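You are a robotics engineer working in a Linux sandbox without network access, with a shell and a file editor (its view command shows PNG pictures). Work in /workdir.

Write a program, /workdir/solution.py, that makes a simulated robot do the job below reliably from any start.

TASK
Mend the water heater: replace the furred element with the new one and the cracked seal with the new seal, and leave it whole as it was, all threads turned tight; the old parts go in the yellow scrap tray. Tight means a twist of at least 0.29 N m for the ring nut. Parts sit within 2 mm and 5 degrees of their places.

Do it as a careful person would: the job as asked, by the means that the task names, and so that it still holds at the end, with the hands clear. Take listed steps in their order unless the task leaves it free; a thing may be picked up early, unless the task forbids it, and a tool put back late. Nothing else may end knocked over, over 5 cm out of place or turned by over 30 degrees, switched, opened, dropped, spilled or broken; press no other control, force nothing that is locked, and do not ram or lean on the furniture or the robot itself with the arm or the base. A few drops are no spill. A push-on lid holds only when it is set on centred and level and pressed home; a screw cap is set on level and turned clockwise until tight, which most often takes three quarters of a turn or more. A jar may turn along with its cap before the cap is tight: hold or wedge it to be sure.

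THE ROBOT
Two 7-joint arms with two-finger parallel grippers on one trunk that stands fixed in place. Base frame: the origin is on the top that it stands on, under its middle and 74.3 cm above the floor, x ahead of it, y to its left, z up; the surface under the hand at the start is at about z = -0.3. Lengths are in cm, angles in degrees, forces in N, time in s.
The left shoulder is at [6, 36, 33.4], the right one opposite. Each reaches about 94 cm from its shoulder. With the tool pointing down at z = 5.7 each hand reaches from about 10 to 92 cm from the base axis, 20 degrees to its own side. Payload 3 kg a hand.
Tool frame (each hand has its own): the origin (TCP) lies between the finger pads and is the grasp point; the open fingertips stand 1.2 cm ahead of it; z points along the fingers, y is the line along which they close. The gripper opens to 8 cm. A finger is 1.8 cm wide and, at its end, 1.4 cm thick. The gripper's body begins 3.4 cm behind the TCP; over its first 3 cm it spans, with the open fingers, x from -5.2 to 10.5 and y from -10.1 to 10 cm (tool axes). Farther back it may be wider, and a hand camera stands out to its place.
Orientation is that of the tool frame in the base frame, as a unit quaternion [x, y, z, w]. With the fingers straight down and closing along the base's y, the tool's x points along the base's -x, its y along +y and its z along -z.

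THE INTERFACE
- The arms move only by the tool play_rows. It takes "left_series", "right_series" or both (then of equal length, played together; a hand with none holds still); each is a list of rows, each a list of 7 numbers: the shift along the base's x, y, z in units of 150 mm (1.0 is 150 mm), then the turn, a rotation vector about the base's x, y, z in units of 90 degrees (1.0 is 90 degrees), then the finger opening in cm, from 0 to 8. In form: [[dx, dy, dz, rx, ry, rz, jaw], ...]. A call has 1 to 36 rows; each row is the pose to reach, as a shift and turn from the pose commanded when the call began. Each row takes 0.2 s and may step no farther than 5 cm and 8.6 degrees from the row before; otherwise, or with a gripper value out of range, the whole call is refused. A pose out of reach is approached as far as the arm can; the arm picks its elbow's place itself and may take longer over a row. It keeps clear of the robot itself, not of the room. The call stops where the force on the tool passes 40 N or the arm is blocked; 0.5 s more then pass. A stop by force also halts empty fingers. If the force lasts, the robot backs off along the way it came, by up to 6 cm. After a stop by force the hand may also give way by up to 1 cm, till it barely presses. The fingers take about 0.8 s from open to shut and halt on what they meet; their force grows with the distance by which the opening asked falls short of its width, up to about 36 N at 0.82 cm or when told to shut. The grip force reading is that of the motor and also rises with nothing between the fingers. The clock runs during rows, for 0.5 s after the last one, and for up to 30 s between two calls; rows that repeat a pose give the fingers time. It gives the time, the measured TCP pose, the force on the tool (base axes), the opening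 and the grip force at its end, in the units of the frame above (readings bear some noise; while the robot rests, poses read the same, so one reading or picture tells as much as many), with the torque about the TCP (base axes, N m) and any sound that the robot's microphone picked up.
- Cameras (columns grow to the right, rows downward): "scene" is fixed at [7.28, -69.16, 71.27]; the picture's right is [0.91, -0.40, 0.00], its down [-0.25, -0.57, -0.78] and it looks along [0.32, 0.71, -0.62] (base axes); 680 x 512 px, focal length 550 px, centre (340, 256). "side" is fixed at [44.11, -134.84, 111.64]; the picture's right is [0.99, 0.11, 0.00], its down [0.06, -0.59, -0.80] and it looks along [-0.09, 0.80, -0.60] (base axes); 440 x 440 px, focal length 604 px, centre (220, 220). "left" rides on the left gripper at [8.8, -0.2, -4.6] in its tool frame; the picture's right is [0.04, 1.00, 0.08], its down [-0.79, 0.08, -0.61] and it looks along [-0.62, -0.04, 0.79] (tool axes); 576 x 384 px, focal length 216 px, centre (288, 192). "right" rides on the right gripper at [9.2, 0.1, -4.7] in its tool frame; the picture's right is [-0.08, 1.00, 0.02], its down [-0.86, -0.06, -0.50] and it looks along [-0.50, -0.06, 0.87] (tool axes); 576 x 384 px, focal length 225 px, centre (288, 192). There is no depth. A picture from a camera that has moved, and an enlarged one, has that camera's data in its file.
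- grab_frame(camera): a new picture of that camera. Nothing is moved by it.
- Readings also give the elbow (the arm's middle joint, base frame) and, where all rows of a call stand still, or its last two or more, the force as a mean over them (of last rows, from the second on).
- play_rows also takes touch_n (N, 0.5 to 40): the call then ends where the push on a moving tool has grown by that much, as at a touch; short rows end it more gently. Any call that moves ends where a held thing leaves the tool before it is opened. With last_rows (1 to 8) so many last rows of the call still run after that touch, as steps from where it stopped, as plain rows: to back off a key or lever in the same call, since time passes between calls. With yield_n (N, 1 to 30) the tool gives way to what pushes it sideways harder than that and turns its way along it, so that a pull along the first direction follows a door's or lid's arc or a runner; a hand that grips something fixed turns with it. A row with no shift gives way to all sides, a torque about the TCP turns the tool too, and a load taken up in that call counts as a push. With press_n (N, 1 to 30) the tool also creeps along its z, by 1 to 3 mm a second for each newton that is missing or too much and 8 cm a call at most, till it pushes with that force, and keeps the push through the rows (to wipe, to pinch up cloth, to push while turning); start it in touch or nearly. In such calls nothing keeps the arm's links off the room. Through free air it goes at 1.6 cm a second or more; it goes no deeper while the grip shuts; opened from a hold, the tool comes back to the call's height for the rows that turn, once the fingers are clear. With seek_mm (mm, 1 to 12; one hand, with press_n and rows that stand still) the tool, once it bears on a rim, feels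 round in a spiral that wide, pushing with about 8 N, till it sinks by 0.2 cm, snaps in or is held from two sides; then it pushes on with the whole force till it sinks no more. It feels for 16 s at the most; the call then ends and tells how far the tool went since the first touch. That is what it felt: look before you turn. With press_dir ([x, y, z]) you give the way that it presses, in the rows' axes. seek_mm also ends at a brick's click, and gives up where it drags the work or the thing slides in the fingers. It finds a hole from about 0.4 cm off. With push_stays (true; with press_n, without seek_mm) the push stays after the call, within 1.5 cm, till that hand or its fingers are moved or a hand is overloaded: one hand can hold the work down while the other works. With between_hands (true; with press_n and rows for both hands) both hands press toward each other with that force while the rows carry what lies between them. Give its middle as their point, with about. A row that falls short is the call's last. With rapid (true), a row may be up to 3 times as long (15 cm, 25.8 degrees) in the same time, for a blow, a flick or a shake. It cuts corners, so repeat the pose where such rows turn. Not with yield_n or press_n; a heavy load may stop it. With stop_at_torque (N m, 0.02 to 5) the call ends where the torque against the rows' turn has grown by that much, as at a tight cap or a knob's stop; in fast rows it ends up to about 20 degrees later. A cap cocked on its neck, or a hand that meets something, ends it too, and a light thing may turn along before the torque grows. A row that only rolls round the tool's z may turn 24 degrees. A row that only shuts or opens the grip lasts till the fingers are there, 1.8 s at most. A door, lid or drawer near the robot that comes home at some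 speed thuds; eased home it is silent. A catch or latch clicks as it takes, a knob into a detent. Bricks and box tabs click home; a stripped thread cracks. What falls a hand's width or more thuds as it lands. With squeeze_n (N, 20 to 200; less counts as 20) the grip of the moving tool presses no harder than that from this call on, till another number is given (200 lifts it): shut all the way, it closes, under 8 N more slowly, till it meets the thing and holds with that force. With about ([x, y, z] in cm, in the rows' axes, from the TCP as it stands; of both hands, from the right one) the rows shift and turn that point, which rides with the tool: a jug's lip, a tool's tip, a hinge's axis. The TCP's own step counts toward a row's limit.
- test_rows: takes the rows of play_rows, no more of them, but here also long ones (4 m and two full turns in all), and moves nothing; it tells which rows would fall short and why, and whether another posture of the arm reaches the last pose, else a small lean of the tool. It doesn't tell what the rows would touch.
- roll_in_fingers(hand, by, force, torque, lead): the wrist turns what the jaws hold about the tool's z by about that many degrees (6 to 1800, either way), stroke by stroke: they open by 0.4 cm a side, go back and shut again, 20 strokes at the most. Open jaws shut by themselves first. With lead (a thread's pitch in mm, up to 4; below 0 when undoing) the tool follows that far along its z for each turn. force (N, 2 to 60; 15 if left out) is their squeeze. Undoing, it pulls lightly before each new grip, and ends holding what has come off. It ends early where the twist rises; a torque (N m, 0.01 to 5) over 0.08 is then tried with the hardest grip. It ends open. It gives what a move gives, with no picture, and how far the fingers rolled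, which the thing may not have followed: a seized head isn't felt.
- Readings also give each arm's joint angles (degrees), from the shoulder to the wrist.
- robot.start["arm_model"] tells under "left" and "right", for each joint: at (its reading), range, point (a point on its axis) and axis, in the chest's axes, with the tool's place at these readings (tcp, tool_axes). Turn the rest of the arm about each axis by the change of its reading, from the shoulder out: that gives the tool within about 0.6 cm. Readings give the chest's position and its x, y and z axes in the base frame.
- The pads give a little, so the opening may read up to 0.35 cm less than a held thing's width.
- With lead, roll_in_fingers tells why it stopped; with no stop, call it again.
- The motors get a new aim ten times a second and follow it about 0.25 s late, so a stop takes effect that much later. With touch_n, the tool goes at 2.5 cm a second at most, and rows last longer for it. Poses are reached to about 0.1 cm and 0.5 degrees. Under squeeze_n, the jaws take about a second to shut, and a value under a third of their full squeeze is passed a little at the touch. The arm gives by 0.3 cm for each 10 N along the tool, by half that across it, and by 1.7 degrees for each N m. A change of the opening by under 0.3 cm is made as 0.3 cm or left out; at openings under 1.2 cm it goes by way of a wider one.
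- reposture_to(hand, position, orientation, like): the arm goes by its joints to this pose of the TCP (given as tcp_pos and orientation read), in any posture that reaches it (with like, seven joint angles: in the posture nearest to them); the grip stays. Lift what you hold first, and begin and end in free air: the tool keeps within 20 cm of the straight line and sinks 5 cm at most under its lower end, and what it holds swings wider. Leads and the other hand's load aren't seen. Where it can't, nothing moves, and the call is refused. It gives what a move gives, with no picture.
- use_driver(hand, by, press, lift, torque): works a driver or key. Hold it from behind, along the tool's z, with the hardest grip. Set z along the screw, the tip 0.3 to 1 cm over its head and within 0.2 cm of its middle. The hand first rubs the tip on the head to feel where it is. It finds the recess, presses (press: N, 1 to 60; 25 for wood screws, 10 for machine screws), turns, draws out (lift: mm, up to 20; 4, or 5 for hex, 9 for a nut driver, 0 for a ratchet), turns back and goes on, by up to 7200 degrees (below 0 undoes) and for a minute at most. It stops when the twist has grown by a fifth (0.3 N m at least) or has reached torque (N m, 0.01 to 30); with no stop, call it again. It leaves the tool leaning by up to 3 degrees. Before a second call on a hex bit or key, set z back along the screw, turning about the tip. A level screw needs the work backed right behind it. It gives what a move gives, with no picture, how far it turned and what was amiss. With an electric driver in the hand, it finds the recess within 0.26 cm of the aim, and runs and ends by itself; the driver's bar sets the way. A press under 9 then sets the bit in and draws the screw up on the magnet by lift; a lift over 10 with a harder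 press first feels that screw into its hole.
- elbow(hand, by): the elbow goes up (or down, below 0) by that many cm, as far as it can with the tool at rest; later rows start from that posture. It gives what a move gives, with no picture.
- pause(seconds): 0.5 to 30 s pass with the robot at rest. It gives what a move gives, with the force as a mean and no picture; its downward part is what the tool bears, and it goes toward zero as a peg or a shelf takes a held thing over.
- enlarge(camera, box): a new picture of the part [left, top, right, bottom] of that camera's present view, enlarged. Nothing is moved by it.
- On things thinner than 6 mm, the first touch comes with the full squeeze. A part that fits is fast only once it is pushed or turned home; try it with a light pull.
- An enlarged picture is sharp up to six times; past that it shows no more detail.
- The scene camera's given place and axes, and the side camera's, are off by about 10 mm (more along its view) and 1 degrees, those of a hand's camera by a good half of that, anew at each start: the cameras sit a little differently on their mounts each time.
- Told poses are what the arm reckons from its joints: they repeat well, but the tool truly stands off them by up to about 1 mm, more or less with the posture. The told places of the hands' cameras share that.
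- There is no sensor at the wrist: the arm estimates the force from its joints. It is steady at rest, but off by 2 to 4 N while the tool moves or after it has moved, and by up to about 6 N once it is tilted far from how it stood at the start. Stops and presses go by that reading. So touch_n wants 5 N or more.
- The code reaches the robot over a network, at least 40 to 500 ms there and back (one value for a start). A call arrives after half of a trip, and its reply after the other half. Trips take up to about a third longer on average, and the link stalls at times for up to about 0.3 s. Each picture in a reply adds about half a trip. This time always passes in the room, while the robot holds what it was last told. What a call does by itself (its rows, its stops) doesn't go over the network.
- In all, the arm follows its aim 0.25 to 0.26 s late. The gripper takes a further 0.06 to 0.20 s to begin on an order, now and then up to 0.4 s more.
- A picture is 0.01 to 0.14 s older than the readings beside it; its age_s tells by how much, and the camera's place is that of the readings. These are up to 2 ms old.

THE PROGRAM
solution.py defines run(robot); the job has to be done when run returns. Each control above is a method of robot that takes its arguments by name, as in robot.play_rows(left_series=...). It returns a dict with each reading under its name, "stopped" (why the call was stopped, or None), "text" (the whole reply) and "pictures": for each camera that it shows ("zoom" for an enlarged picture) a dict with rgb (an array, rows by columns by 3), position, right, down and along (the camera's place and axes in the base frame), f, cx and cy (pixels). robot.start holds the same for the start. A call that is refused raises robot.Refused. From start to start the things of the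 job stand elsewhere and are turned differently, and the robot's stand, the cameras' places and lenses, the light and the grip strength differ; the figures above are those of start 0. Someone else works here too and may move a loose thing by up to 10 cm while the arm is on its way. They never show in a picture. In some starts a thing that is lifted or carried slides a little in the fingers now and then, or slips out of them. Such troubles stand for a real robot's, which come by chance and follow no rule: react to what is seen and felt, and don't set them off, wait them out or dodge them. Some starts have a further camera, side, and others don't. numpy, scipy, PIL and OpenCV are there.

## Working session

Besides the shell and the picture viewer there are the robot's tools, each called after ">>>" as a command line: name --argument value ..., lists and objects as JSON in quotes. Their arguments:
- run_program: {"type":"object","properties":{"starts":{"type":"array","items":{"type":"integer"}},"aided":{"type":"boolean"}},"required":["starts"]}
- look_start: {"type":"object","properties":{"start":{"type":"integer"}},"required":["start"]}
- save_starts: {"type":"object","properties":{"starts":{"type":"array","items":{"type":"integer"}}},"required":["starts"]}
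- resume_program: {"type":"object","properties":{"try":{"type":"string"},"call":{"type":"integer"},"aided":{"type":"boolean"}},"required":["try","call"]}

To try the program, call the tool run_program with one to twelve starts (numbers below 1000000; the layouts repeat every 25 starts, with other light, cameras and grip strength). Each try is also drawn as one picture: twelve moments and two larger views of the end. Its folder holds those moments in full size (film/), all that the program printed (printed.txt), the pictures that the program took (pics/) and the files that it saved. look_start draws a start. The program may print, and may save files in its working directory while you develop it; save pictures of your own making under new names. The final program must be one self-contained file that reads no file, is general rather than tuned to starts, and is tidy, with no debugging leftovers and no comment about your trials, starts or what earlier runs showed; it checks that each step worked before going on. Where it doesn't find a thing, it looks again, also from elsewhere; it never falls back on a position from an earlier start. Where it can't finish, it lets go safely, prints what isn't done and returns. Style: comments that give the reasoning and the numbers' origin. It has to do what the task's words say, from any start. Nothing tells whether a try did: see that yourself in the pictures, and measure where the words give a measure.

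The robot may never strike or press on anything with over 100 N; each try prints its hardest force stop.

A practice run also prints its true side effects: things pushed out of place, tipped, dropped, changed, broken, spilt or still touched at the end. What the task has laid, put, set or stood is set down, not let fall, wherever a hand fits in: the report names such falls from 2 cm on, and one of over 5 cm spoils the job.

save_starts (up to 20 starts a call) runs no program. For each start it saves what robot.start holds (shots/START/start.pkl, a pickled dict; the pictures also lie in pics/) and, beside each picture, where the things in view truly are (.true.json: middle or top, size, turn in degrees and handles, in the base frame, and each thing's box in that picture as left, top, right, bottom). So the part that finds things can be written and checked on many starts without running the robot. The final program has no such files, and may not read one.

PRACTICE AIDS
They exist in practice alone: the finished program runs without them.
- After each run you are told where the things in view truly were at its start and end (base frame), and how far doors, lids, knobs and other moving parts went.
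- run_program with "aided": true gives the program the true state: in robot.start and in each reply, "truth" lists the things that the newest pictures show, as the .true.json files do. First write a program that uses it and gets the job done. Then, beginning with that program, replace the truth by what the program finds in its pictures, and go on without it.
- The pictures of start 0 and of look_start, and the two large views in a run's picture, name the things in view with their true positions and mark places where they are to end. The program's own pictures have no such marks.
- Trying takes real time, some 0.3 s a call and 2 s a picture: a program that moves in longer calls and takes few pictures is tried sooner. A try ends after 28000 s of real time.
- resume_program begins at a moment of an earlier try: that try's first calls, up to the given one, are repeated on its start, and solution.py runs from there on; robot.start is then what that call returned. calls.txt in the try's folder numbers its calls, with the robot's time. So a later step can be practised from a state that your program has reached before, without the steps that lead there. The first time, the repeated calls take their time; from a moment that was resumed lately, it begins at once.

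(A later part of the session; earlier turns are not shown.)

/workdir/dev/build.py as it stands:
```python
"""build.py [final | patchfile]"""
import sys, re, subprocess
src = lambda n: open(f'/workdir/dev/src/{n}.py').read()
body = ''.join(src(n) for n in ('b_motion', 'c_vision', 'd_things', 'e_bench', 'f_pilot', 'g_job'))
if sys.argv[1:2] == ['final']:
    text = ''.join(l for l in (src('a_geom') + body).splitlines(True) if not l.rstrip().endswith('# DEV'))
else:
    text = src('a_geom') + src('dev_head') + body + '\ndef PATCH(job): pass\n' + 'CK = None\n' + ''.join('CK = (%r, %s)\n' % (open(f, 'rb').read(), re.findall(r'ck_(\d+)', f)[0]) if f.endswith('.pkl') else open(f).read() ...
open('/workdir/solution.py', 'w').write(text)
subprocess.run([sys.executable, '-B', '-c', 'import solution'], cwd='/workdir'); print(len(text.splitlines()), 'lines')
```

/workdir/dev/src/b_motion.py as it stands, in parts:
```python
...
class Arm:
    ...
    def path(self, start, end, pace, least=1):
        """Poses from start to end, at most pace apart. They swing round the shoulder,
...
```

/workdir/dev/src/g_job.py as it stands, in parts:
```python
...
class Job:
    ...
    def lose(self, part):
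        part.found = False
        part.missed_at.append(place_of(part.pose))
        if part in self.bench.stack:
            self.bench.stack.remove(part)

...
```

>>> run_program --starts '[230,231,232,233,234,235,236,237,238,239]' --aided true

```text
start 230: the program ran to its end; ended at 709 s after 300 calls; force stops 0; side effects: none; picture: runs/108_start230/film.png
truly, at the start (base frame, cm): new seal middle [28.6, -18.9, 0.1], turned 101.0 degrees; new element middle [25.9, -32.5, 5.9], turned 44.0 degrees; ring nut middle [36.1, -3.3, 12.1], turned -96.0 degrees; furred element middle [36.1, -3.3, 10.6], turned -96.0 degrees; yellow scrap tray top [42.2, 15.4, 0.0], turned -98.0 degrees; leaflet middle [65.4, 22.4, 13.7], turned -100.0 degrees; element stand middle [49.3, -23.0, 4.4], turned -99.0 degrees; yellow scrap tray middle [42.2, 15.4, 1.1], turned -98.0 degrees
truly, at the end (base frame, cm): new seal middle [28.6, -18.9, 0.1], turned 101.0 degrees; new element middle [25.9, -32.5, 5.9], turned 44.0 degrees; ring nut middle [18.2, -0.3, 1.3], turned 90.0 degrees; furred element middle [38.0, 20.0, 6.3], turned -109.0 degrees; cracked seal middle [41.4, 11.2, 0.5], turned 162.0 degrees; yellow scrap tray top [42.2, 15.4, 0.0], turned -98.0 degrees
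Trying again to put the cracked seal in the tray: the cracked seal has left the fingers.
The heater is mended, and the old parts are in the tray.
[709 142] end elbow (38.41, 644.5) press None

start 231: the program ran to its end; ended at 1565 s after 694 calls; force stops 0; side effects: none; picture: runs/108_start231/film.png
truly, at the start (base frame, cm): new seal middle [21.3, -8.4, -0.2], turned 33.0 degrees; new element middle [19.6, -19.1, 5.3], turned -44.0 degrees; ring nut middle [35.1, -3.1, 11.0], turned -84.0 degrees; furred element middle [35.1, -3.1, 9.6], turned -84.0 degrees; yellow scrap tray top [17.5, 16.4, -0.2], turned -75.0 degrees; leaflet middle [56.7, 19.1, 12.6], turned -91.0 degrees; element stand middle [49.2, -13.2, 3.8], turned -128.0 degrees
truly, at the end (base frame, cm): new seal middle [21.3, -8.4, -0.2], turned 33.0 degrees; new element middle [19.6, -19.1, 5.3], turned -44.0 degrees; ring nut middle [41.2, -30.2, 0.9], turned 160.0 degrees; furred element middle [18.2, 17.5, 1.9], turned 167.0 degrees; cracked seal middle [21.8, 16.5, 1.5], turned 20.0 degrees; yellow scrap tray top [17.5, 15.8, -0.2], turned -75.0 degrees; element stand middle [49.2, -13.2, 3.8], turned -128.0 degrees
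Trying again to put the furred element in the tray: the furred element is not where it was.
Trying again to put the furred element in the tray: stopped in row 4 (right hand): the held thing left the tool.
Trying again to put the furred element in the tray: the furred element is not where it was.
Trying again to put the furred element in the tray: the furred element has slid in the fingers.
Trying again to put the furred element in the tray: a pose was out of reach.
Trying again to put the furred element in the tray: a pose was out of reach.
Trying again to put the cracked seal in the tray: the cracked seal is not where it was.
Trying again to put the cracked seal in the tray: no hand can get at the cracked seal.
Trying again to put the cracked seal in the tray: no hand can get at the cracked seal.
Trying again to put the cracked seal in the tray: no hand can get at the cracked seal.
Trying again to put the cracked seal in the tray: no hand can get at the cracked seal.
Trying again to put the cracked seal in the tray: no hand can get at the cracked seal.
Trying again to put the cracked seal in the tray: no hand can get at the cracked seal.
Trying again to put the cracked seal in the tray: no hand can get at the cracked seal.
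Trying again to put the cracked seal in the tray: no hand can get at the cracked seal.
Trying again to put the cracked seal in the tray: no hand can get at the cracked seal.
Trying again to put the cracked seal in the tray: no hand can get at the cracked seal.
Trying again to put the cracked seal in the tray: no hand can get at the cracked seal.
Trying again to put the cracked seal in the tray: no hand can get at the cracked seal.
Trying again to put the cracked seal in the tray: no hand can get at the cracked seal.
Stopped: no attempt to put the cracked seal in the tray worked. Not done: put the cracked seal in the tray; fit the new seal; fit the new element; scr
[1565 446] end elbow (38.42, 284.4) press None

start 232: the program ran to its end; ended at 458 s after 241 calls; force stops 0; side effects: none; picture: runs/108_start232/film.png
truly, at the start (base frame, cm): new seal middle [24.4, -16.9, -0.3], turned -119.0 degrees; new element middle [44.0, -16.5, 5.4], turned 46.0 degrees; ring nut middle [29.3, -3.9, 11.5], turned -95.0 degrees; furred element middle [29.3, -3.9, 9.9], turned -95.0 degrees; yellow scrap tray top [29.2, 22.0, -0.4], turned -94.0 degrees; leaflet middle [51.7, 21.5, 11.5], turned -90.0 degrees; element stand middle [37.1, -27.1, 3.8], turned -45.0 degrees
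truly, at the end (base frame, cm): new seal middle [24.4, -16.9, -0.3], turned -119.0 degrees; new element middle [44.0, -16.5, 5.4], turned 46.0 degrees; ring nut middle [53.4, -27.9, 0.8], turned -161.0 degrees; furred element middle [34.2, 19.5, 5.8], turned -33.0 degrees; cracked seal middle [26.8, 22.3, 0.1], turned 65.0 degrees; yellow scrap tray top [29.2, 22.0, -0.4], turned -94.0 degrees
The heater is mended, and the old parts are in the tray.
[458 72] end elbow (36.61, 458.2) press None

start 233: the program ran to its end; ended at 543 s after 254 calls; force stops 0; side effects: none; picture: runs/108_start233/film.png
truly, at the start (base frame, cm): new seal middle [29.1, -18.0, 0.5], turned 108.0 degrees; new element middle [18.9, -4.5, 5.9], turned 65.0 degrees; ring nut middle [32.2, 0.2, 11.8], turned -83.0 degrees; furred element middle [32.2, 0.2, 10.3], turned -83.0 degrees; yellow scrap tray top [24.2, 17.2, 0.4], turned -77.0 degrees; leaflet middle [52.0, 35.8, 12.8], turned -91.0 degrees; element stand middle [49.4, -16.6, 4.5], turned -75.0 degrees
truly, at the end (base frame, cm): new seal middle [29.1, -18.0, 0.5], turned 108.0 degrees; new element middle [18.9, -4.5, 5.9], turned 65.0 degrees; ring nut middle [56.1, 0.1, 1.6], turned 30.0 degrees; furred element middle [26.4, 21.4, 6.4], turned -17.0 degrees; cracked seal middle [25.2, 13.4, 0.9], turned -64.0 degrees; yellow scrap tray top [24.2, 17.2, 0.4], turned -77.0 degrees
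The heater is mended, and the old parts are in the tray.
[543 87] end elbow (36.82, 543.3) press None

start 234: the program ran to its end; ended at 677 s after 317 calls; force stops 0; side effects: none; picture: runs/108_start234/film.png
truly, at the start (base frame, cm): new seal middle [54.7, -8.6, 0.2], turned 173.0 degrees; new element middle [48.5, -21.2, 2.0], turned -121.0 degrees; ring nut middle [31.3, -7.5, 12.2], turned -84.0 degrees; furred element middle [31.3, -7.5, 10.7], turned -84.0 degrees; yellow scrap tray top [15.7, 17.4, 0.1], turned -86.0 degrees; leaflet middle [49.8, 29.8, 12.9], turned -93.0 degrees; element stand middle [31.3, -25.8, 4.4], turned -83.0 degrees
truly, at the end (base frame, cm): new seal middle [54.7, -8.6, 0.2], turned 173.0 degrees; new element middle [48.5, -21.2, 2.0], turned -121.0 degrees; ring nut middle [16.4, -1.4, 1.4], turned -128.0 degrees; furred element middle [15.6, 18.0, 2.4], turned 153.0 degrees; cracked seal middle [18.7, 13.2, 0.6], turned 4.0 degrees; yellow scrap tray top [15.7, 17.9, 0.1], turned -85.0 degrees
Trying again to put the cracked seal in the tray: the cracked seal lies otherwise than the grip was chosen for.
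Trying again to put the cracked seal in the tray: the cracked seal has slid in the fingers.
Trying again to put the cracked seal in the tray: the cracked seal has slid in the fingers.
Trying again to put the cracked seal in the tray: the cracked seal did not stay where it was put.
The heater is mended, and the old parts are in the tray.
[677 238] end elbow (38.41, 677.1) press None

start 235: the program ran to its end; ended at 1396 s after 603 calls; force stops 0; side effects: wj ht old seal was dropped, not set down; picture: runs/108_start235/film.png
truly, at the start (base frame, cm): new seal middle [28.4, -7.9, -0.1], turned -59.0 degrees; new element middle [52.1, -12.5, 5.6], turned 171.0 degrees; ring nut middle [32.5, 6.6, 11.7], turned -87.0 degrees; furred element middle [32.5, 6.6, 10.1], turned -87.0 degrees; yellow scrap tray top [30.5, 28.7, -0.2], turned -90.0 degrees; leaflet middle [52.1, 44.6, 12.8], turned -86.0 degrees; element stand middle [39.3, -14.4, 4.1], turned -140.0 degrees
truly, at the end (base frame, cm): new seal middle [28.4, -7.9, -0.1], turned -59.0 degrees; new element middle [52.1, -12.5, 5.6], turned 171.0 degrees; ring nut middle [56.5, 6.6, 1.0], turned 170.0 degrees; furred element middle [27.7, 26.0, 6.0], turned -71.0 degrees; cracked seal middle [36.6, 18.5, 1.8], turned 131.0 degrees; yellow scrap tray top [30.5, 28.7, -0.2], turned -90.0 degrees; element stand middle [39.3, -14.4, 4.1], turned -140.0 degrees
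Trying again to put the cracked seal in the tray: stopped in row 6 (right hand): the held thing left the tool.
Trying again to put the cracked seal in the tray: the cracked seal is not where it was.
Trying again to put the cracked seal in the tray: stopped in row 22 (right hand): the held thing left the tool.
Trying again to put the cracked seal in the tray: no hand can get at the cracked seal.
Trying again to put the cracked seal in the tray: no hand can get at the cracked seal.
Trying again to put the cracked seal in the tray: no hand can get at the cracked seal.
Trying again to put the cracked seal in the tray: no hand can get at the cracked seal.
Trying again to put the cracked seal in the tray: no hand can get at the cracked seal.
Trying again to put the cracked seal in the tray: no hand can get at the cracked seal.
Trying again to put the cracked seal in the tray: the cracked seal is not where it was.
Trying again to put the cracked seal in the tray: no hand can get at the cracked seal.
Trying again to put the cracked seal in the tray: no hand can get at the cracked seal.
Trying again to put the cracked seal in the tray: no hand can get at the cracked seal.
Stopped: no attempt to put the cracked seal in the tray worked. Not done: put the cracked seal in the tray; fit the new seal; fit the new element; scr
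[1396 314] end elbow (36.72, 852.3) press None

start 236: the program ran to its end; ended at 566 s after 266 calls; force stops 0; side effects: none; picture: runs/108_start236/film.png
truly, at the start (base frame, cm): new seal middle [26.2, -10.3, -0.5], turned -141.0 degrees; new element middle [29.2, -28.7, 4.8], turned 52.0 degrees; ring nut middle [36.6, -5.3, 10.5], turned -94.0 degrees; furred element middle [36.6, -5.3, 9.0], turned -94.0 degrees; yellow scrap tray top [31.1, 18.0, -0.5], turned -97.0 degrees; element stand middle [49.8, -12.4, 3.4], turned -137.0 degrees; leaflet middle [61.7, 23.6, 12.0], turned -84.0 degrees
truly, at the end (base frame, cm): new seal middle [26.2, -10.3, -0.5], turned -141.0 degrees; new element middle [29.2, -28.7, 4.8], turned 52.0 degrees; ring nut middle [45.6, -29.3, 0.6], turned 139.0 degrees; furred element middle [34.0, 21.9, 5.2], turned -98.0 degrees; cracked seal middle [30.5, 13.6, -0.1], turned -175.0 degrees; yellow scrap tray top [31.1, 18.0, -0.5], turned -97.0 degrees
Trying again to put the cracked seal in the tray: the cracked seal is not where it was.
The heater is mended, and the old parts are in the tray.
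[566 107] end elbow (37.01, 566.0) press None

start 237: the program ran to its end; ended at 573 s after 248 calls; force stops 0; side effects: none; picture: runs/108_start237/film.png
truly, at the start (base frame, cm): new seal middle [32.3, -26.8, 0.2], turned 15.0 degrees; new element middle [25.8, -14.3, 5.4], turned -24.0 degrees; ring nut middle [33.6, -1.5, 11.0], turned -91.0 degrees; furred element middle [33.6, -1.5, 9.6], turned -91.0 degrees; yellow scrap tray top [34.5, 16.4, 0.2], turned -85.0 degrees; leaflet middle [57.4, 18.6, 13.9], turned -91.0 degrees; element stand middle [48.4, -12.1, 4.0], turned -144.0 degrees; yellow scrap tray middle [34.5, 16.4, 1.4], turned -85.0 degrees
truly, at the end (base frame, cm): new seal middle [32.3, -26.8, 0.2], turned 15.0 degrees; new element middle [25.8, -14.3, 5.4], turned -24.0 degrees; ring nut middle [48.5, -28.6, 1.3], turned 0.0 degrees; furred element middle [29.4, 17.8, 5.9], turned 17.0 degrees; cracked seal middle [40.0, 16.9, 0.6], turned -99.0 degrees; yellow scrap tray top [34.5, 16.4, 0.2], turned -85.0 degrees
The heater is mended, and the old parts are in the tray.
[572 90] end elbow (39.19, 77.2) press None

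start 238: the program ran to its end; ended at 482 s after 240 calls; force stops 0; side effects: none; picture: runs/108_start238/film.png
truly, at the start (base frame, cm): new seal middle [19.1, -13.6, 0.2], turned 47.0 degrees; new element middle [17.9, -28.8, 5.9], turned -162.0 degrees; ring nut middle [33.4, -4.8, 12.0], turned -85.0 degrees; furred element middle [33.4, -4.8, 10.4], turned -85.0 degrees; yellow scrap tray top [21.8, 18.1, 0.1], turned -94.0 degrees; leaflet middle [52.2, 19.8, 14.0], turned -81.0 degrees; element stand middle [39.1, -21.0, 4.4], turned -3.0 degrees
truly, at the end (base frame, cm): new seal middle [19.1, -13.6, 0.2], turned 47.0 degrees; new element middle [17.9, -28.8, 5.9], turned -162.0 degrees; ring nut middle [57.4, -19.9, 1.4], turned 170.0 degrees; furred element middle [27.1, 21.8, 6.3], turned -14.0 degrees; cracked seal middle [16.5, 14.4, 0.6], turned -136.0 degrees; yellow scrap tray top [21.8, 18.1, 0.1], turned -94.0 degrees
The heater is mended, and the old parts are in the tray.
[482 87] end elbow (37.31, 375.1) press None

start 239: the program ran to its end; ended at 591 s after 288 calls; force stops 0; side effects: none; picture: runs/108_start239/film.png
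truly, at the start (base frame, cm): new seal middle [31.1, -23.4, 0.4], turned -143.0 degrees; new element middle [48.7, -11.5, 6.0], turned -179.0 degrees; ring nut middle [35.0, -6.9, 12.0], turned -94.0 degrees; furred element middle [35.0, -6.9, 10.5], turned -94.0 degrees; yellow scrap tray top [35.3, 17.1, 0.3], turned -90.0 degrees; leaflet middle [60.7, 22.6, 14.2], turned -97.0 degrees; element stand middle [42.1, -31.9, 4.5], turned -75.0 degrees
truly, at the end (base frame, cm): new seal middle [31.1, -23.4, 0.4], turned -143.0 degrees; new element middle [48.7, -11.5, 6.0], turned -179.0 degrees; ring nut middle [61.7, -15.4, 1.5], turned 111.0 degrees; furred element middle [38.0, 21.6, 6.4], turned -29.0 degrees; cracked seal middle [40.6, 12.5, 0.8], turned -142.0 degrees; yellow scrap tray top [35.3, 17.1, 0.3], turned -90.0 degrees
Trying again to put the cracked seal in the tray: the cracked seal has slid in the fingers.
Trying again to put the cracked seal in the tray: the cracked seal did not stay where it was put.
The heater is mended, and the old parts are in the tray.
[591 94] end elbow (37.41, 590.8) press None
```

```bash
cd /workdir; awk '/== put the cracked seal/{f=1} f' runs/108_start231/log.txt | grep -vE "survey|straighten|lower|  [rl] \[" | cut -c1-180 | sed -n 8,42p; echo; grep -vE "survey|straighten|lower|  [rl] \[" runs/108_start235/log.txt | tail -9 | cut -c1-180
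```

```text
[850 189]   go right [22.2 15.5  1.4] [185.0, array([-0., -0.,  0.])] cost 12.9 None
[851 190]   saw#81 cracked seal  [22.04 17.56  8.73] lean 0.8 yaw 94.2 s 0.996 [0.85] ERR [ 0.05 -0.04 -0.02] tilt 1 dyaw 6.2
[851 190]    in hand [-0.09  0.03 -0.06] [-0.5 -0.6  0. ]
Trying again to put the cracked seal in the tray: INJECTED drop.
[863 190] == put the cracked seal in the tray call 394
[889 190]   find cracked seal 1.5 [(0.67, [35.0, -3.0, 10.0])]
[889 190]   find cracked seal 15 [(0.76, [22.0, 17.0, -0.0])]
[889 192]   not located cracked seal [0.57241379 0.75362319 0.70833333 0.75862069 0.63571429] [21.78838483 16.56151307 -0.27642717]
[889 193]   not located cracked seal [0.61643836 0.61594203 0.75714286 0.55862069 0.625     ] [35.02535645 -3.00487054  9.80198318]
[896 195]   saw#88 cracked seal  [35.08 -2.98  9.53] lean 15.8 yaw 5.0 s 0.996 [0.66 0.61 0.72 0.55 0.66] ERR [ 13.3  -19.36   8.46] tilt 35 dyaw 75.0
[902 195]   find cracked seal 1.5 []
[902 195]   find cracked seal 15 [(0.49, [33.0, -7.0, -1.0])]
[902 197]   find cracked seal 15 [(0.61, [34.0, -10.0, 0.0]), (0.55, [32.0, 3.0, 1.0]), (0.5, [33.0, -7.0, 0.0])]
[902 198]   find cracked seal 15 [(0.6, [39.0, 5.0, 1.0]), (0.6, [50.0, -17.0, 1.0]), (0.46, [34.0, -7.0, 1.0])]
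[902 200]   find cracked seal 12 [(0.68, [22.0, 12.0, 0.0]), (0.66, [22.0, 17.0, -0.0]), (0.6, [42.0, -28.0, -0.0])]
[902 201]   not located cracked seal [0.60283688 0.50724638 0.62068966 0.70731707 0.42857143] [21.37347806 11.86834618  0.56236824]
[913 203]   not located cracked seal [0.60283688 0.57664234 0.67586207 0.69090909 0.18421053] [21.71188809 11.87227662  0.60111813]
[913 205]   saw#92 cracked seal  [21.81 16.55  1.09] lean 4.6 yaw 0.1 s 0.996 [0.7  0.78 0.73 0.56 0.8 ] ERR [0.03 0.02 0.04] tilt 35 dyaw 70.1
[937 221]   go right [22.8 14.8  2.8] [210.0, array([ 0., -0.,  0.])] cost 6.1 [1.7 2.  0. ]
[940 221]   not located cracked seal [0.55725191] [21.713966   16.48761526  0.85690661]
Trying again to put the cracked seal in the tray: the cracked seal is not where it was.
[948 221] == put the cracked seal in the tray call 431
[973 222]   find cracked seal 1.5 [(0.61, [35.0, -3.0, 10.0])]
[973 222]   find cracked seal 15 [(0.53, [22.0, 17.0, -0.0])]
[973 224]   find cracked seal 15 [(0.59, [22.0, 17.0, 1.0]), (0.58, [22.0, 16.0, 1.0]), (0.58, [22.0, 17.0, 1.0])]
[973 226]   find cracked seal 15 [(0.73, [26.0, 10.0, 1.0]), (0.6, [22.0, 17.0, 1.0]), (0.6, [11.0, 24.0, 1.0])]
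[973 228]   saw#98 cracked seal  [25.83 10.27 -0.39] lean 64.8 yaw 121.0 s 0.996 [0.8  0.71 0.72 0.8  0.72] ERR [ 3.86 -5.86 -1.7 ] tilt 35 dyaw 11.0
Trying again to put the cracked seal in the tray: no hand can get at the cracked seal.
[992 235] == put the cracked seal in the tray call 450
[1017 235]   find cracked seal 1.5 [(0.59, [35.0, -3.0, 10.0])]
[1017 235]   find cracked seal 15 [(0.5, [22.0, 17.0, -0.0])]
[1017 237]   find cracked seal 15 [(0.55, [22.0, 16.0, 1.0]), (0.55, [22.0, 17.0, 1.0]), (0.5, [22.0, 17.0, 1.0])]
[1017 238]   find cracked seal 15 [(0.66, [25.0, 13.0, 2.0]), (0.61, [22.0, 17.0, 1.0]), (0.53, [22.0, 16.0, 1.0])]
[1017 239]   find cracked seal 12 [(0.62, [42.0, -28.0, -0.0]), (0.57, [18.0, -20.0, -0.0]), (0.53, [25.0, 12.0, 0.0])]
[1017 241]   not located cracked seal [0.6031746  0.53103448 0.54166667 0.66037736 0.57575758] [25.08597742 13.50570532  1.91590776]

[1350 304] == put the cracked seal in the tray call 582
[1378 305]   find cracked seal 1.5 [(0.59, [33.0, 7.0, 11.0])]
[1378 305]   find cracked seal 15 [(0.55, [28.0, 28.0, -1.0])]
[1378 306]   find cracked seal 15 [(0.48, [28.0, 28.0, 0.0]), (0.47, [28.0, 28.0, 0.0]), (0.46, [28.0, 28.0, 0.0])]
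[1378 308]   find cracked seal 15 [(0.76, [30.0, 18.0, 2.0]), (0.58, [37.0, 19.0, 1.0]), (0.58, [24.0, 18.0, 1.0])]
[1378 309]   saw#153 cracked seal  [30.52 17.79  1.96] lean 47.2 yaw 96.0 s 1.051 [0.88 0.44 0.45 0.92 0.77] ERR [-6.13 -0.37  0.48] tilt 118 dyaw 55.0
Trying again to put the cracked seal in the tray: no hand can get at the cracked seal.
Stopped: no attempt to put the cracked seal in the tray worked. Not done: put the cracked seal in the tray; fit the new seal; fit the new element; screw the ring nut on tight; see 
[1396 314] end elbow (36.72, 852.3) press None
```

View /workdir/runs/108_start231/film.png

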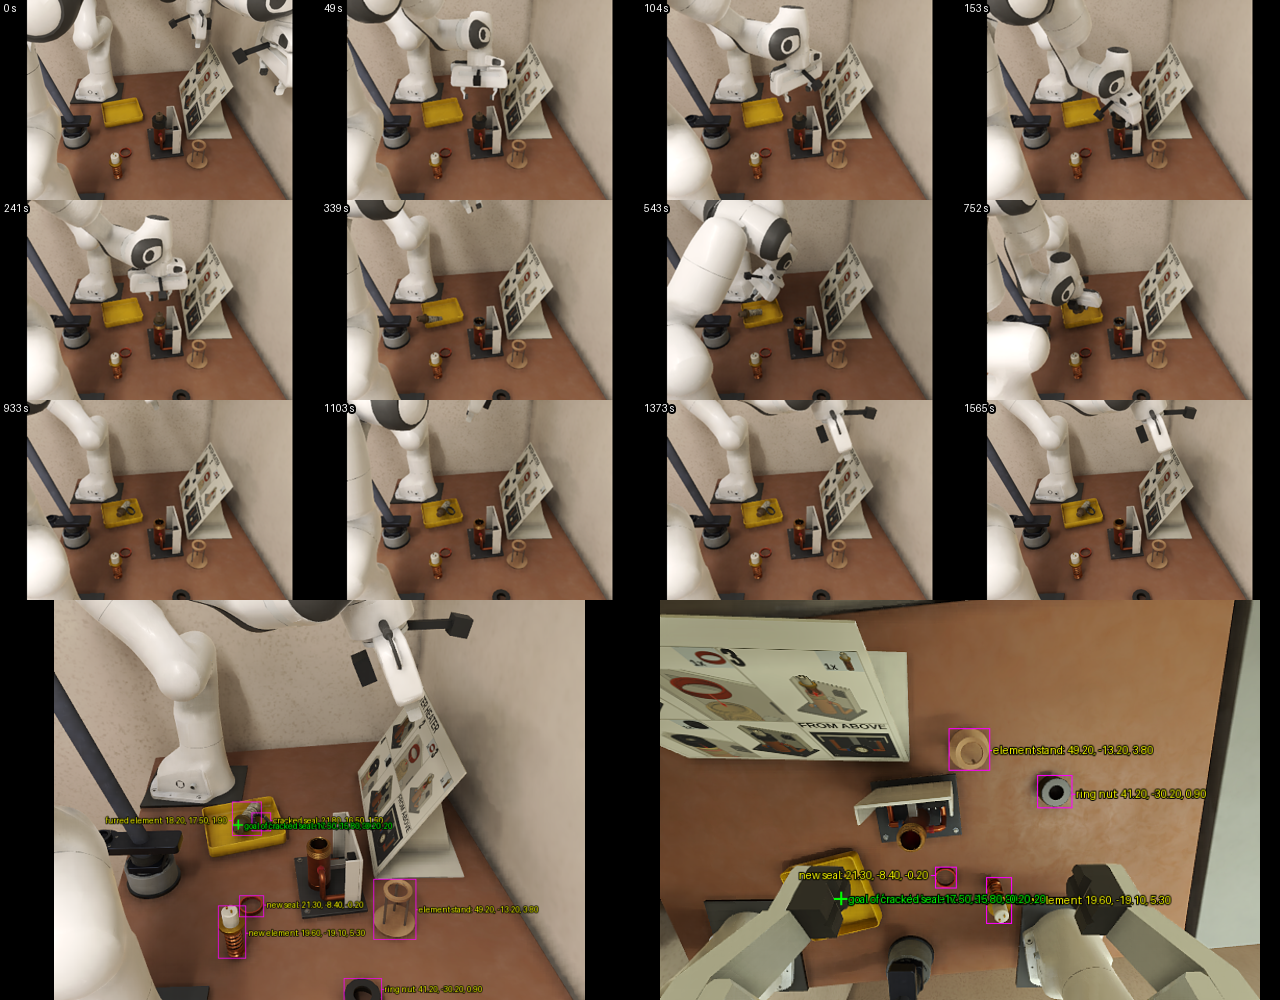

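```bash
cd /workdir && python3 - <<'E'
import sys; sys.path.insert(0,'dev'); from ed import sub
sub('g_job', """            part.found = part in self.bench.stack  # a loose part is to be measured anew
""", """            if part not in self.bench.stack:
                self.lose(part)  # it may have been seen wrongly
""")
E
grep "== put the cracked" runs/108_start235/log.txt | head -6; cat > dev/only_old.py <<'E'
def PATCH(job):
    persist = job.persist; job.bench.old_seal.fallen = True
    def p2(name, attempt):
        if 'new' not in name and 'screw' not in name: persist(name, attempt)
    job.persist = p2
E
python3 dev/build.py dev/only_old.py runs/108_start231/ck_431.pkl
```

```text
[373 49] == put the cracked seal in the tray call 170
[437 57] == put the cracked seal in the tray call 201
[538 91] == put the cracked seal in the tray call 239
[587 97] == put the cracked seal in the tray call 263
[660 109] == put the cracked seal in the tray call 295
[751 129] == put the cracked seal in the tray call 333
1898 lines
```

>>> resume_program --try "108_start231" --call 431 --aided true

```text
start 231: the program ran to its end; ended at 1186 s after 114 calls; force stops 0; side effects: none; picture: runs/109_start231/film.png
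truly, at the start (base frame, cm): new seal middle [21.3, -8.4, -0.2], turned 33.0 degrees; new element middle [19.6, -19.1, 5.3], turned -44.0 degrees; ring nut middle [35.1, -3.1, 11.0], turned -84.0 degrees; furred element middle [35.1, -3.1, 9.6], turned -84.0 degrees; yellow scrap tray top [17.5, 16.4, -0.2], turned -75.0 degrees; leaflet middle [56.7, 19.1, 12.6], turned -91.0 degrees; element stand middle [49.2, -13.2, 3.8], turned -128.0 degrees
truly, at the end (base frame, cm): new seal middle [21.3, -8.4, -0.2], turned 33.0 degrees; new element middle [19.6, -19.1, 5.3], turned -44.0 degrees; ring nut middle [41.2, -30.2, 0.9], turned 160.0 degrees; furred element middle [18.3, 17.5, 1.9], turned 168.0 degrees; cracked seal middle [23.0, 13.8, 0.3], turned 116.0 degrees; yellow scrap tray top [17.5, 15.9, -0.2], turned -75.0 degrees
Trying again to put the cracked seal in the tray: stopped in row 8 (right hand): the held thing left the tool.
Trying again to put the cracked seal in the tray: stopped in row 17 (right hand): the held thing left the tool.
The heater is mended, and the old parts are in the tray.
[1185 59] end elbow (36.2, 1185.4) press None
```

```bash
cd /workdir && grep -E "saw#[0-9]+ cracked|  go " runs/109_start231/log.txt | cut -c1-170 | head -30
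```

```text
[974 4]   saw#4 cracked seal  [21.41 16.39  1.35] lean 34.8 yaw 12.8 s 0.996 [0.74 0.85 0.75 0.74 0.92] ERR [0.06 0.05 0.22] tilt 35 dyaw 69.8
[1011 36]   go right [22.  14.3  2.7] [170.0, array([-0., -5.,  0.])] cost 1.9 [ 1.7  2.  30. ]
[1013 36]   saw#5 cracked seal  [21.44 16.31  1.19] lean 35.2 yaw 12.9 s 0.996 [0.9] ERR [ 0.09 -0.03  0.05] tilt 35 dyaw 69.9
[1015 37]   saw#6 cracked seal  [21.42 16.33  1.13] lean 34.4 yaw 12.6 s 0.996 [0.86 0.82] ERR [ 0.07 -0.02  0.  ] tilt 35 dyaw 69.6
[1022 38]   saw#7 cracked seal  [21.4  16.54  3.2 ] lean 40.3 yaw 14.2 s 0.996 [0.81] ERR [-0.02 -0.02 -0.05] tilt 42 dyaw 68.2
[1070 41]   saw#12 cracked seal  [ 55.81 -25.87  -0.73] lean 2.0 yaw 0.0 s 0.996 [0.84 0.9  0.72 0.79 0.92] ERR [-0.18 -0.08 -0.08] tilt 0 dyaw -87.0
[1081 45]   go right [ 57.5 -26.8   1. ] [60.0, array([-0.,  0., -0.])] cost 0.0 [ 1.7 -2.   0. ]
[1083 45]   saw#13 cracked seal  [ 55.94 -25.87  -0.66] lean 0.0 yaw -0.0 s 0.996 [0.95] ERR [-0.06 -0.07 -0.01] tilt 0 dyaw -87.0
[1085 45]   saw#14 cracked seal  [ 55.95 -25.87  -0.66] lean 0.2 yaw 0.0 s 0.996 [0.92 0.96] ERR [-0.05 -0.07 -0.01] tilt 0 dyaw -87.0
[1091 45]   saw#15 cracked seal  [ 55.8  -25.86   1.37] lean 0.6 yaw -0.2 s 0.996 [0.96] ERR [ 0.   -0.06 -0.09] tilt 0 dyaw -89.2
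[1127 49]   saw#20 cracked seal  [ 39.05 -21.65  -0.56] lean 3.2 yaw -0.1 s 0.996 [0.8  0.84 0.82 0.85 0.93] ERR [-0.14  0.02  0.09] tilt 0 dyaw 67.9
[1141 56]   go right [ 41.  -21.7   1.1] [90.0, array([0., 0., 0.])] cost 0.2 [ 1.7 -2.   0. ]
[1144 56]   saw#21 cracked seal  [ 39.16 -21.73  -0.68] lean 0.2 yaw 0.0 s 0.996 [0.95] ERR [-0.04 -0.03 -0.03] tilt 0 dyaw 68.0
[1145 57]   saw#22 cracked seal  [ 39.16 -21.74  -0.66] lean 0.1 yaw 0.0 s 0.996 [0.95 0.92] ERR [-0.03 -0.04 -0.01] tilt 0 dyaw 68.0
[1152 57]   saw#23 cracked seal  [ 39.09 -21.76   1.37] lean 0.4 yaw -0.0 s 0.996 [0.95] ERR [-0.01 -0.06 -0.08] tilt 0 dyaw 68.0
[1164 59]   go right [22.9 15.9  1.3] [184.0, array([ 0., -0., -0.])] cost 15.2 None
[1165 59]   saw#25 cracked seal  [23.1  13.82  8.7 ] lean 0.6 yaw 94.4 s 0.996 [0.83] ERR [ 0.1   0.03 -0.05] tilt 1 dyaw 68.4
[1175 59]   saw#26 cracked seal  [22.99 13.8  -0.23] lean 0.2 yaw 94.5 s 0.996 [0.96] ERR [-0.01  0.   -0.08] tilt 0 dyaw 68.5
```

```bash
cd /workdir && python3 dev/build.py dev/only_old.py runs/108_start235/ck_295.pkl
```

```text
1898 lines
```

>>> resume_program --try "108_start235" --call 295 --aided true

```text
start 235: the program ran to its end; ended at 1343 s after 263 calls; force stops 0; side effects: wj ht old seal was dropped, not set down; picture: runs/110_start235/film.png
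truly, at the start (base frame, cm): new seal middle [28.4, -7.9, -0.1], turned -59.0 degrees; new element middle [52.1, -12.5, 5.6], turned 171.0 degrees; ring nut middle [32.5, 6.6, 11.7], turned -87.0 degrees; furred element middle [32.5, 6.6, 10.1], turned -87.0 degrees; yellow scrap tray top [30.5, 28.7, -0.2], turned -90.0 degrees; leaflet middle [52.1, 44.6, 12.8], turned -86.0 degrees; element stand middle [39.3, -14.4, 4.1], turned -140.0 degrees
truly, at the end (base frame, cm): new seal middle [28.4, -7.9, -0.1], turned -59.0 degrees; new element middle [52.1, -12.5, 5.6], turned 171.0 degrees; ring nut middle [56.5, 6.6, 1.0], turned 170.0 degrees; furred element middle [27.7, 26.1, 6.0], turned -70.0 degrees; cracked seal middle [36.0, 17.2, 0.5], turned -102.0 degrees; yellow scrap tray top [30.5, 28.8, -0.2], turned -90.0 degrees; element stand middle [39.3, -14.4, 4.1], turned -140.0 degrees
Trying again to put the cracked seal in the tray: stopped in row 20 (right hand): the held thing left the tool.
Trying again to put the cracked seal in the tray: no hand can get at the cracked seal.
Trying again to put the cracked seal in the tray: no hand can get at the cracked seal.
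Trying again to put the cracked seal in the tray: no hand can get at the cracked seal.
Trying again to put the cracked seal in the tray: no hand can get at the cracked seal.
Trying again to put the cracked seal in the tray: no hand can get at the cracked seal.
Trying again to put the cracked seal in the tray: no hand can get at the cracked seal.
Trying again to put the cracked seal in the tray: no hand can get at the cracked seal.
Stopped: the cracked seal is nowhere to be seen. Not done: put the cracked seal in the tray; fit the new seal; fit the new element; screw the ring nut
[1343 256] end elbow (36.72, 827.4) press None
```

```bash
cd /workdir && grep -E "saw#[0-9]+ cracked|  go " runs/110_start235/log.txt | cut -c1-170 | head -24
```

```text
[697 6]   saw#5 cracked seal  [12.53  4.92 -0.49] lean 1.1 yaw -0.0 s 1.051 [0.88 0.73 0.81 0.   0.9 ] ERR [ 0.02 -0.28  0.08] tilt 0 dyaw 86.0
[718 21]   go right [12.5  7.   1.2] [180.0, array([0., 0., 0.])] cost 0.2 [ 1.7 -2.1  0. ]
[721 21]   saw#6 cracked seal  [12.57  5.17 -0.53] lean 0.5 yaw -0.0 s 1.051 [0.9] ERR [ 0.07 -0.03  0.04] tilt 0 dyaw 86.0
[724 21]   saw#7 cracked seal  [12.59  5.18 -0.5 ] lean 0.7 yaw -0.0 s 1.051 [0.91 0.97] ERR [ 0.08 -0.02  0.07] tilt 0 dyaw 86.0
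[731 22]   saw#8 cracked seal  [12.51  5.09  1.47] lean 0.1 yaw -0.0 s 1.051 [0.85] ERR [ 0.11 -0.01  0.05] tilt 0 dyaw 86.0
[794 34]   saw#14 cracked seal  [22.58 19.06  0.77] lean 50.6 yaw 85.4 s 1.051 [0.85 0.68 0.59 0.78 0.72] ERR [-13.28   2.2    0.57] tilt 17 dyaw -82.6
[832 50]   saw#19 cracked seal  [24.5  18.8   1.94] lean 50.2 yaw 96.4 s 1.051 [0.83 0.62 0.68 0.86 0.8 ] ERR [-11.47   1.96   1.74] tilt 17 dyaw -71.6
[903 73]   saw#27 cracked seal  [25.57 19.27  1.58] lean 58.6 yaw 98.5 s 1.051 [0.9  0.66 0.7  0.91 1.  ] ERR [-10.43   2.48   1.33] tilt 17 dyaw -69.5
[944 90]   saw#32 cracked seal  [32.96  6.01 10.78] lean 2.2 yaw 4.2 s 1.051 [0.62 0.59 0.61 0.6  0.79] ERR [ -3.06 -11.19  10.75] tilt 17 dyaw 16.2
[971 97]   saw#35 cracked seal  [36.11 17.14  0.04] lean 5.5 yaw 156.0 s 1.051 [0.53 0.65 0.63 0.6  0.71] ERR [ 0.07 -0.08  0.01] tilt 17 dyaw -12.0
[1030 136]   saw#40 cracked seal  [40.01 18.88  2.37] lean 48.7 yaw 131.2 s 1.051 [0.58 0.41 0.5  0.8  0.73] ERR [3.73 1.9  2.19] tilt 17 dyaw -36.8
[1082 151]   saw#45 cracked seal  [39.77 20.7   0.29] lean 46.9 yaw 144.2 s 1.051 [0.73 0.64 0.69 0.76 0.7 ] ERR [3.51 3.73 0.12] tilt 17 dyaw -23.8
[1133 169]   saw#50 cracked seal  [39.71 21.05  0.8 ] lean 52.7 yaw 144.2 s 1.051 [0.79 0.6  0.72 0.75 0.76] ERR [3.4  4.06 0.58] tilt 17 dyaw -23.8
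```

```bash
cd /workdir && for f in $(grep -l "no hand can get" runs/0[5-9]*/printed.txt runs/10[0-7]*/printed.txt); do echo "$f $(grep -c 'no hand can get' $f) $(grep -c 'is mended' $f) $(grep 'no hand can get' $f | head -1 | sed 's/.*get at//')"; done; grep -n "LIKELY\b.*=" dev/src/[a-g]_*.py | head -3
```

```text
runs/058_start143/printed.txt 1 0  the new seal. Not done: fit the new seal; fit the new element; screw the ring nut on tight; see that the old parts are sti
runs/061_start128/printed.txt 1 0  the new element. Not done: fit the new element; screw the ring nut on tight; see that the old parts are still in the tray.
runs/061_start134/printed.txt 1 0  the new seal. Not done: fit the new seal; fit the new element; screw the ring nut on tight; see that the old parts are sti
runs/061_start146/printed.txt 1 0  the ring nut. Not done: screw the ring nut on tight; see that the old parts are still in the tray.
runs/066_start150/printed.txt 7 0  the furred element.
runs/066_start152/printed.txt 6 0  the furred element.
runs/066_start154/printed.txt 7 0  the ring nut.
runs/066_start161/printed.txt 5 0  the cracked seal.
runs/066_start162/printed.txt 5 0  the ring nut.
runs/066_start164/printed.txt 1 0  the ring nut.
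runs/067_start190/printed.txt 1 0  the new element.
runs/072_start304/printed.txt 13 0  the cracked seal.
runs/073_start305/printed.txt 14 0  the new element.
runs/076_start320/printed.txt 10 0  the new seal.
runs/081_start329/printed.txt 8 0  the new seal.
runs/081_start334/printed.txt 1 1  the new seal.
dev/src/e_bench.py:9:LIKELY, SEEN, SURE, PLAIN = 0.55, 0.65, 0.8, 0.9
```

```bash
cd /workdir && python3 dev/build.py final && cp solution.py dev/final_v4.py && grep -nE "DBG|DEV|CHECK|STATE|LOG\(|SNAP|open\(|pickle" solution.py; awk 'length>120' solution.py; diff dev/final_v2.py solution.py | grep '^>' | cut -c3-
```

```text
1810 lines
        self.heater_pose = None  # as this arm finds it in calibrating: the two arms differ by up to 0.2 cm
        self.fallen = False  # whether it came to lie where it does by slipping out of the fingers
        # By its wall, so that it stays round, with the fingertips 0.5 cm above its foot:
        return [(0, FINGERTIP + 0.5, side * aside) for side in (1, -1)]
FOLDED = 160       # degrees at the elbow, 14 short of its limit: from there on the forearm lies along the upper arm
                with contextlib.suppress(Setback):  # at full stretch it falls a little short, but is high enough
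                    other.rise(max(0, SKY - other.pose[2, 3]), pace=4)
        if arm.calibrated:
            self.bench.heater.pose = arm.heater_pose
    def folded_at_heater(self, arm):
        neck = carry(self.bench.heater.frame, SEAL_SEAT * Z)
        joints = arm.postures([pointing_down(neck, arm.middle_yaw(neck))])[0][0]
        return joints[3] > FOLDED

        """Yields the ways to grip a part from which the same hand can set it on one of the places.
        An arm folded almost shut jolts on the rigid thread, so it rather leaves the nut to the other one."""
        unfit = {arm: isinstance(part, Nut) and self.folded_at_heater(arm) for arm in self.arms}
        choices = [Choice(cost + 25 * unfit[arm], arm, tool, part.pose, label)
        growth = 0 if self.bench.parts else 0.04  # once the parts have been given its size, that stands
        spreads = (1, 1, 0.6, 0, 0, 5, growth, 0.4, 0.4, 0.7, 0.5, 0.5, 0.5)
        arm.calibrated, arm.heater_pose = True, bench.heater.pose
        self.pin_yaw = 0.0      # how the old element's pins stood in the heater
        self.attempts_left = 0  # at the present step
        for made in range(ATTEMPTS):
            self.attempts_left = ATTEMPTS - made
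            if places == self.tray_places and self.bench.in_tray(part) and not self.worth_laying_anew(part):
    def worth_laying_anew(self, part):
        """What has fallen into the tray has not been set down. It is taken
        up again if a hand fits in and some attempts are left to lay it back."""
        return part.fallen and self.attempts_left > 3 and any(self.pilot.pickings(part, self.tray_places(part), NARROW))

        """Just as it hangs in the fingers, for want of anything better. The fingertips may touch down first."""
        places = self.free_places(part, [lean(self.arm.pose @ self.pilot.in_hand)])
        return [(cost, shift(0.5 * Z) @ pose) for cost, pose in places]
            if part not in self.bench.stack:
                self.lose(part)  # it may have been seen wrongly
            if on_heater and isinstance(part, Seal):
                self.clear_spigot(part)
        self.lift(part, 2 + part.SLEEVE * part.scale * on_heater)

    def lift(self, part, height):
        """A push fit lets go by 25 N. If it takes more, the part has snagged or the
        fingers have caught the heater with it; then it is set back, to be gripped anew."""
        pilot, arm, bench = self.pilot, self.arm, self.bench
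        start, stack = arm.pose, bench.stack
        pilot.load, pilot.in_hand = part, np.linalg.inv(start) @ part.pose
        bench.stack = [other for other in stack if other is not part]
        with contextlib.suppress(Overload):
            if not arm.rise(height, pace=0.5, touch_n=32):
                return
        self.lower(start, 0.3)
        pilot.load, bench.stack = None, stack
        raise Setback(f'the {part.name} does not come free')

    def clear_spigot(self, seal):
        """Fingers that stop 0.1 cm short of the seal's width hold the spigot too, so they try a little higher."""
        for _ in range(2):
            self.arm.set_jaw(0)
            if self.arm.gap < seal.WIDTH * seal.scale + 0.1:
                return
            self.arm.set_jaw(seal.opening)
            self.arm.rise(0.15)
            raise Setback(f'there is no place to set the {part.name} down')
        pilot.load, part.pose, part.fallen = None, choice.place, False
            pilot.load.pose, pilot.load.fallen = arm.pose @ pilot.in_hand, True
```

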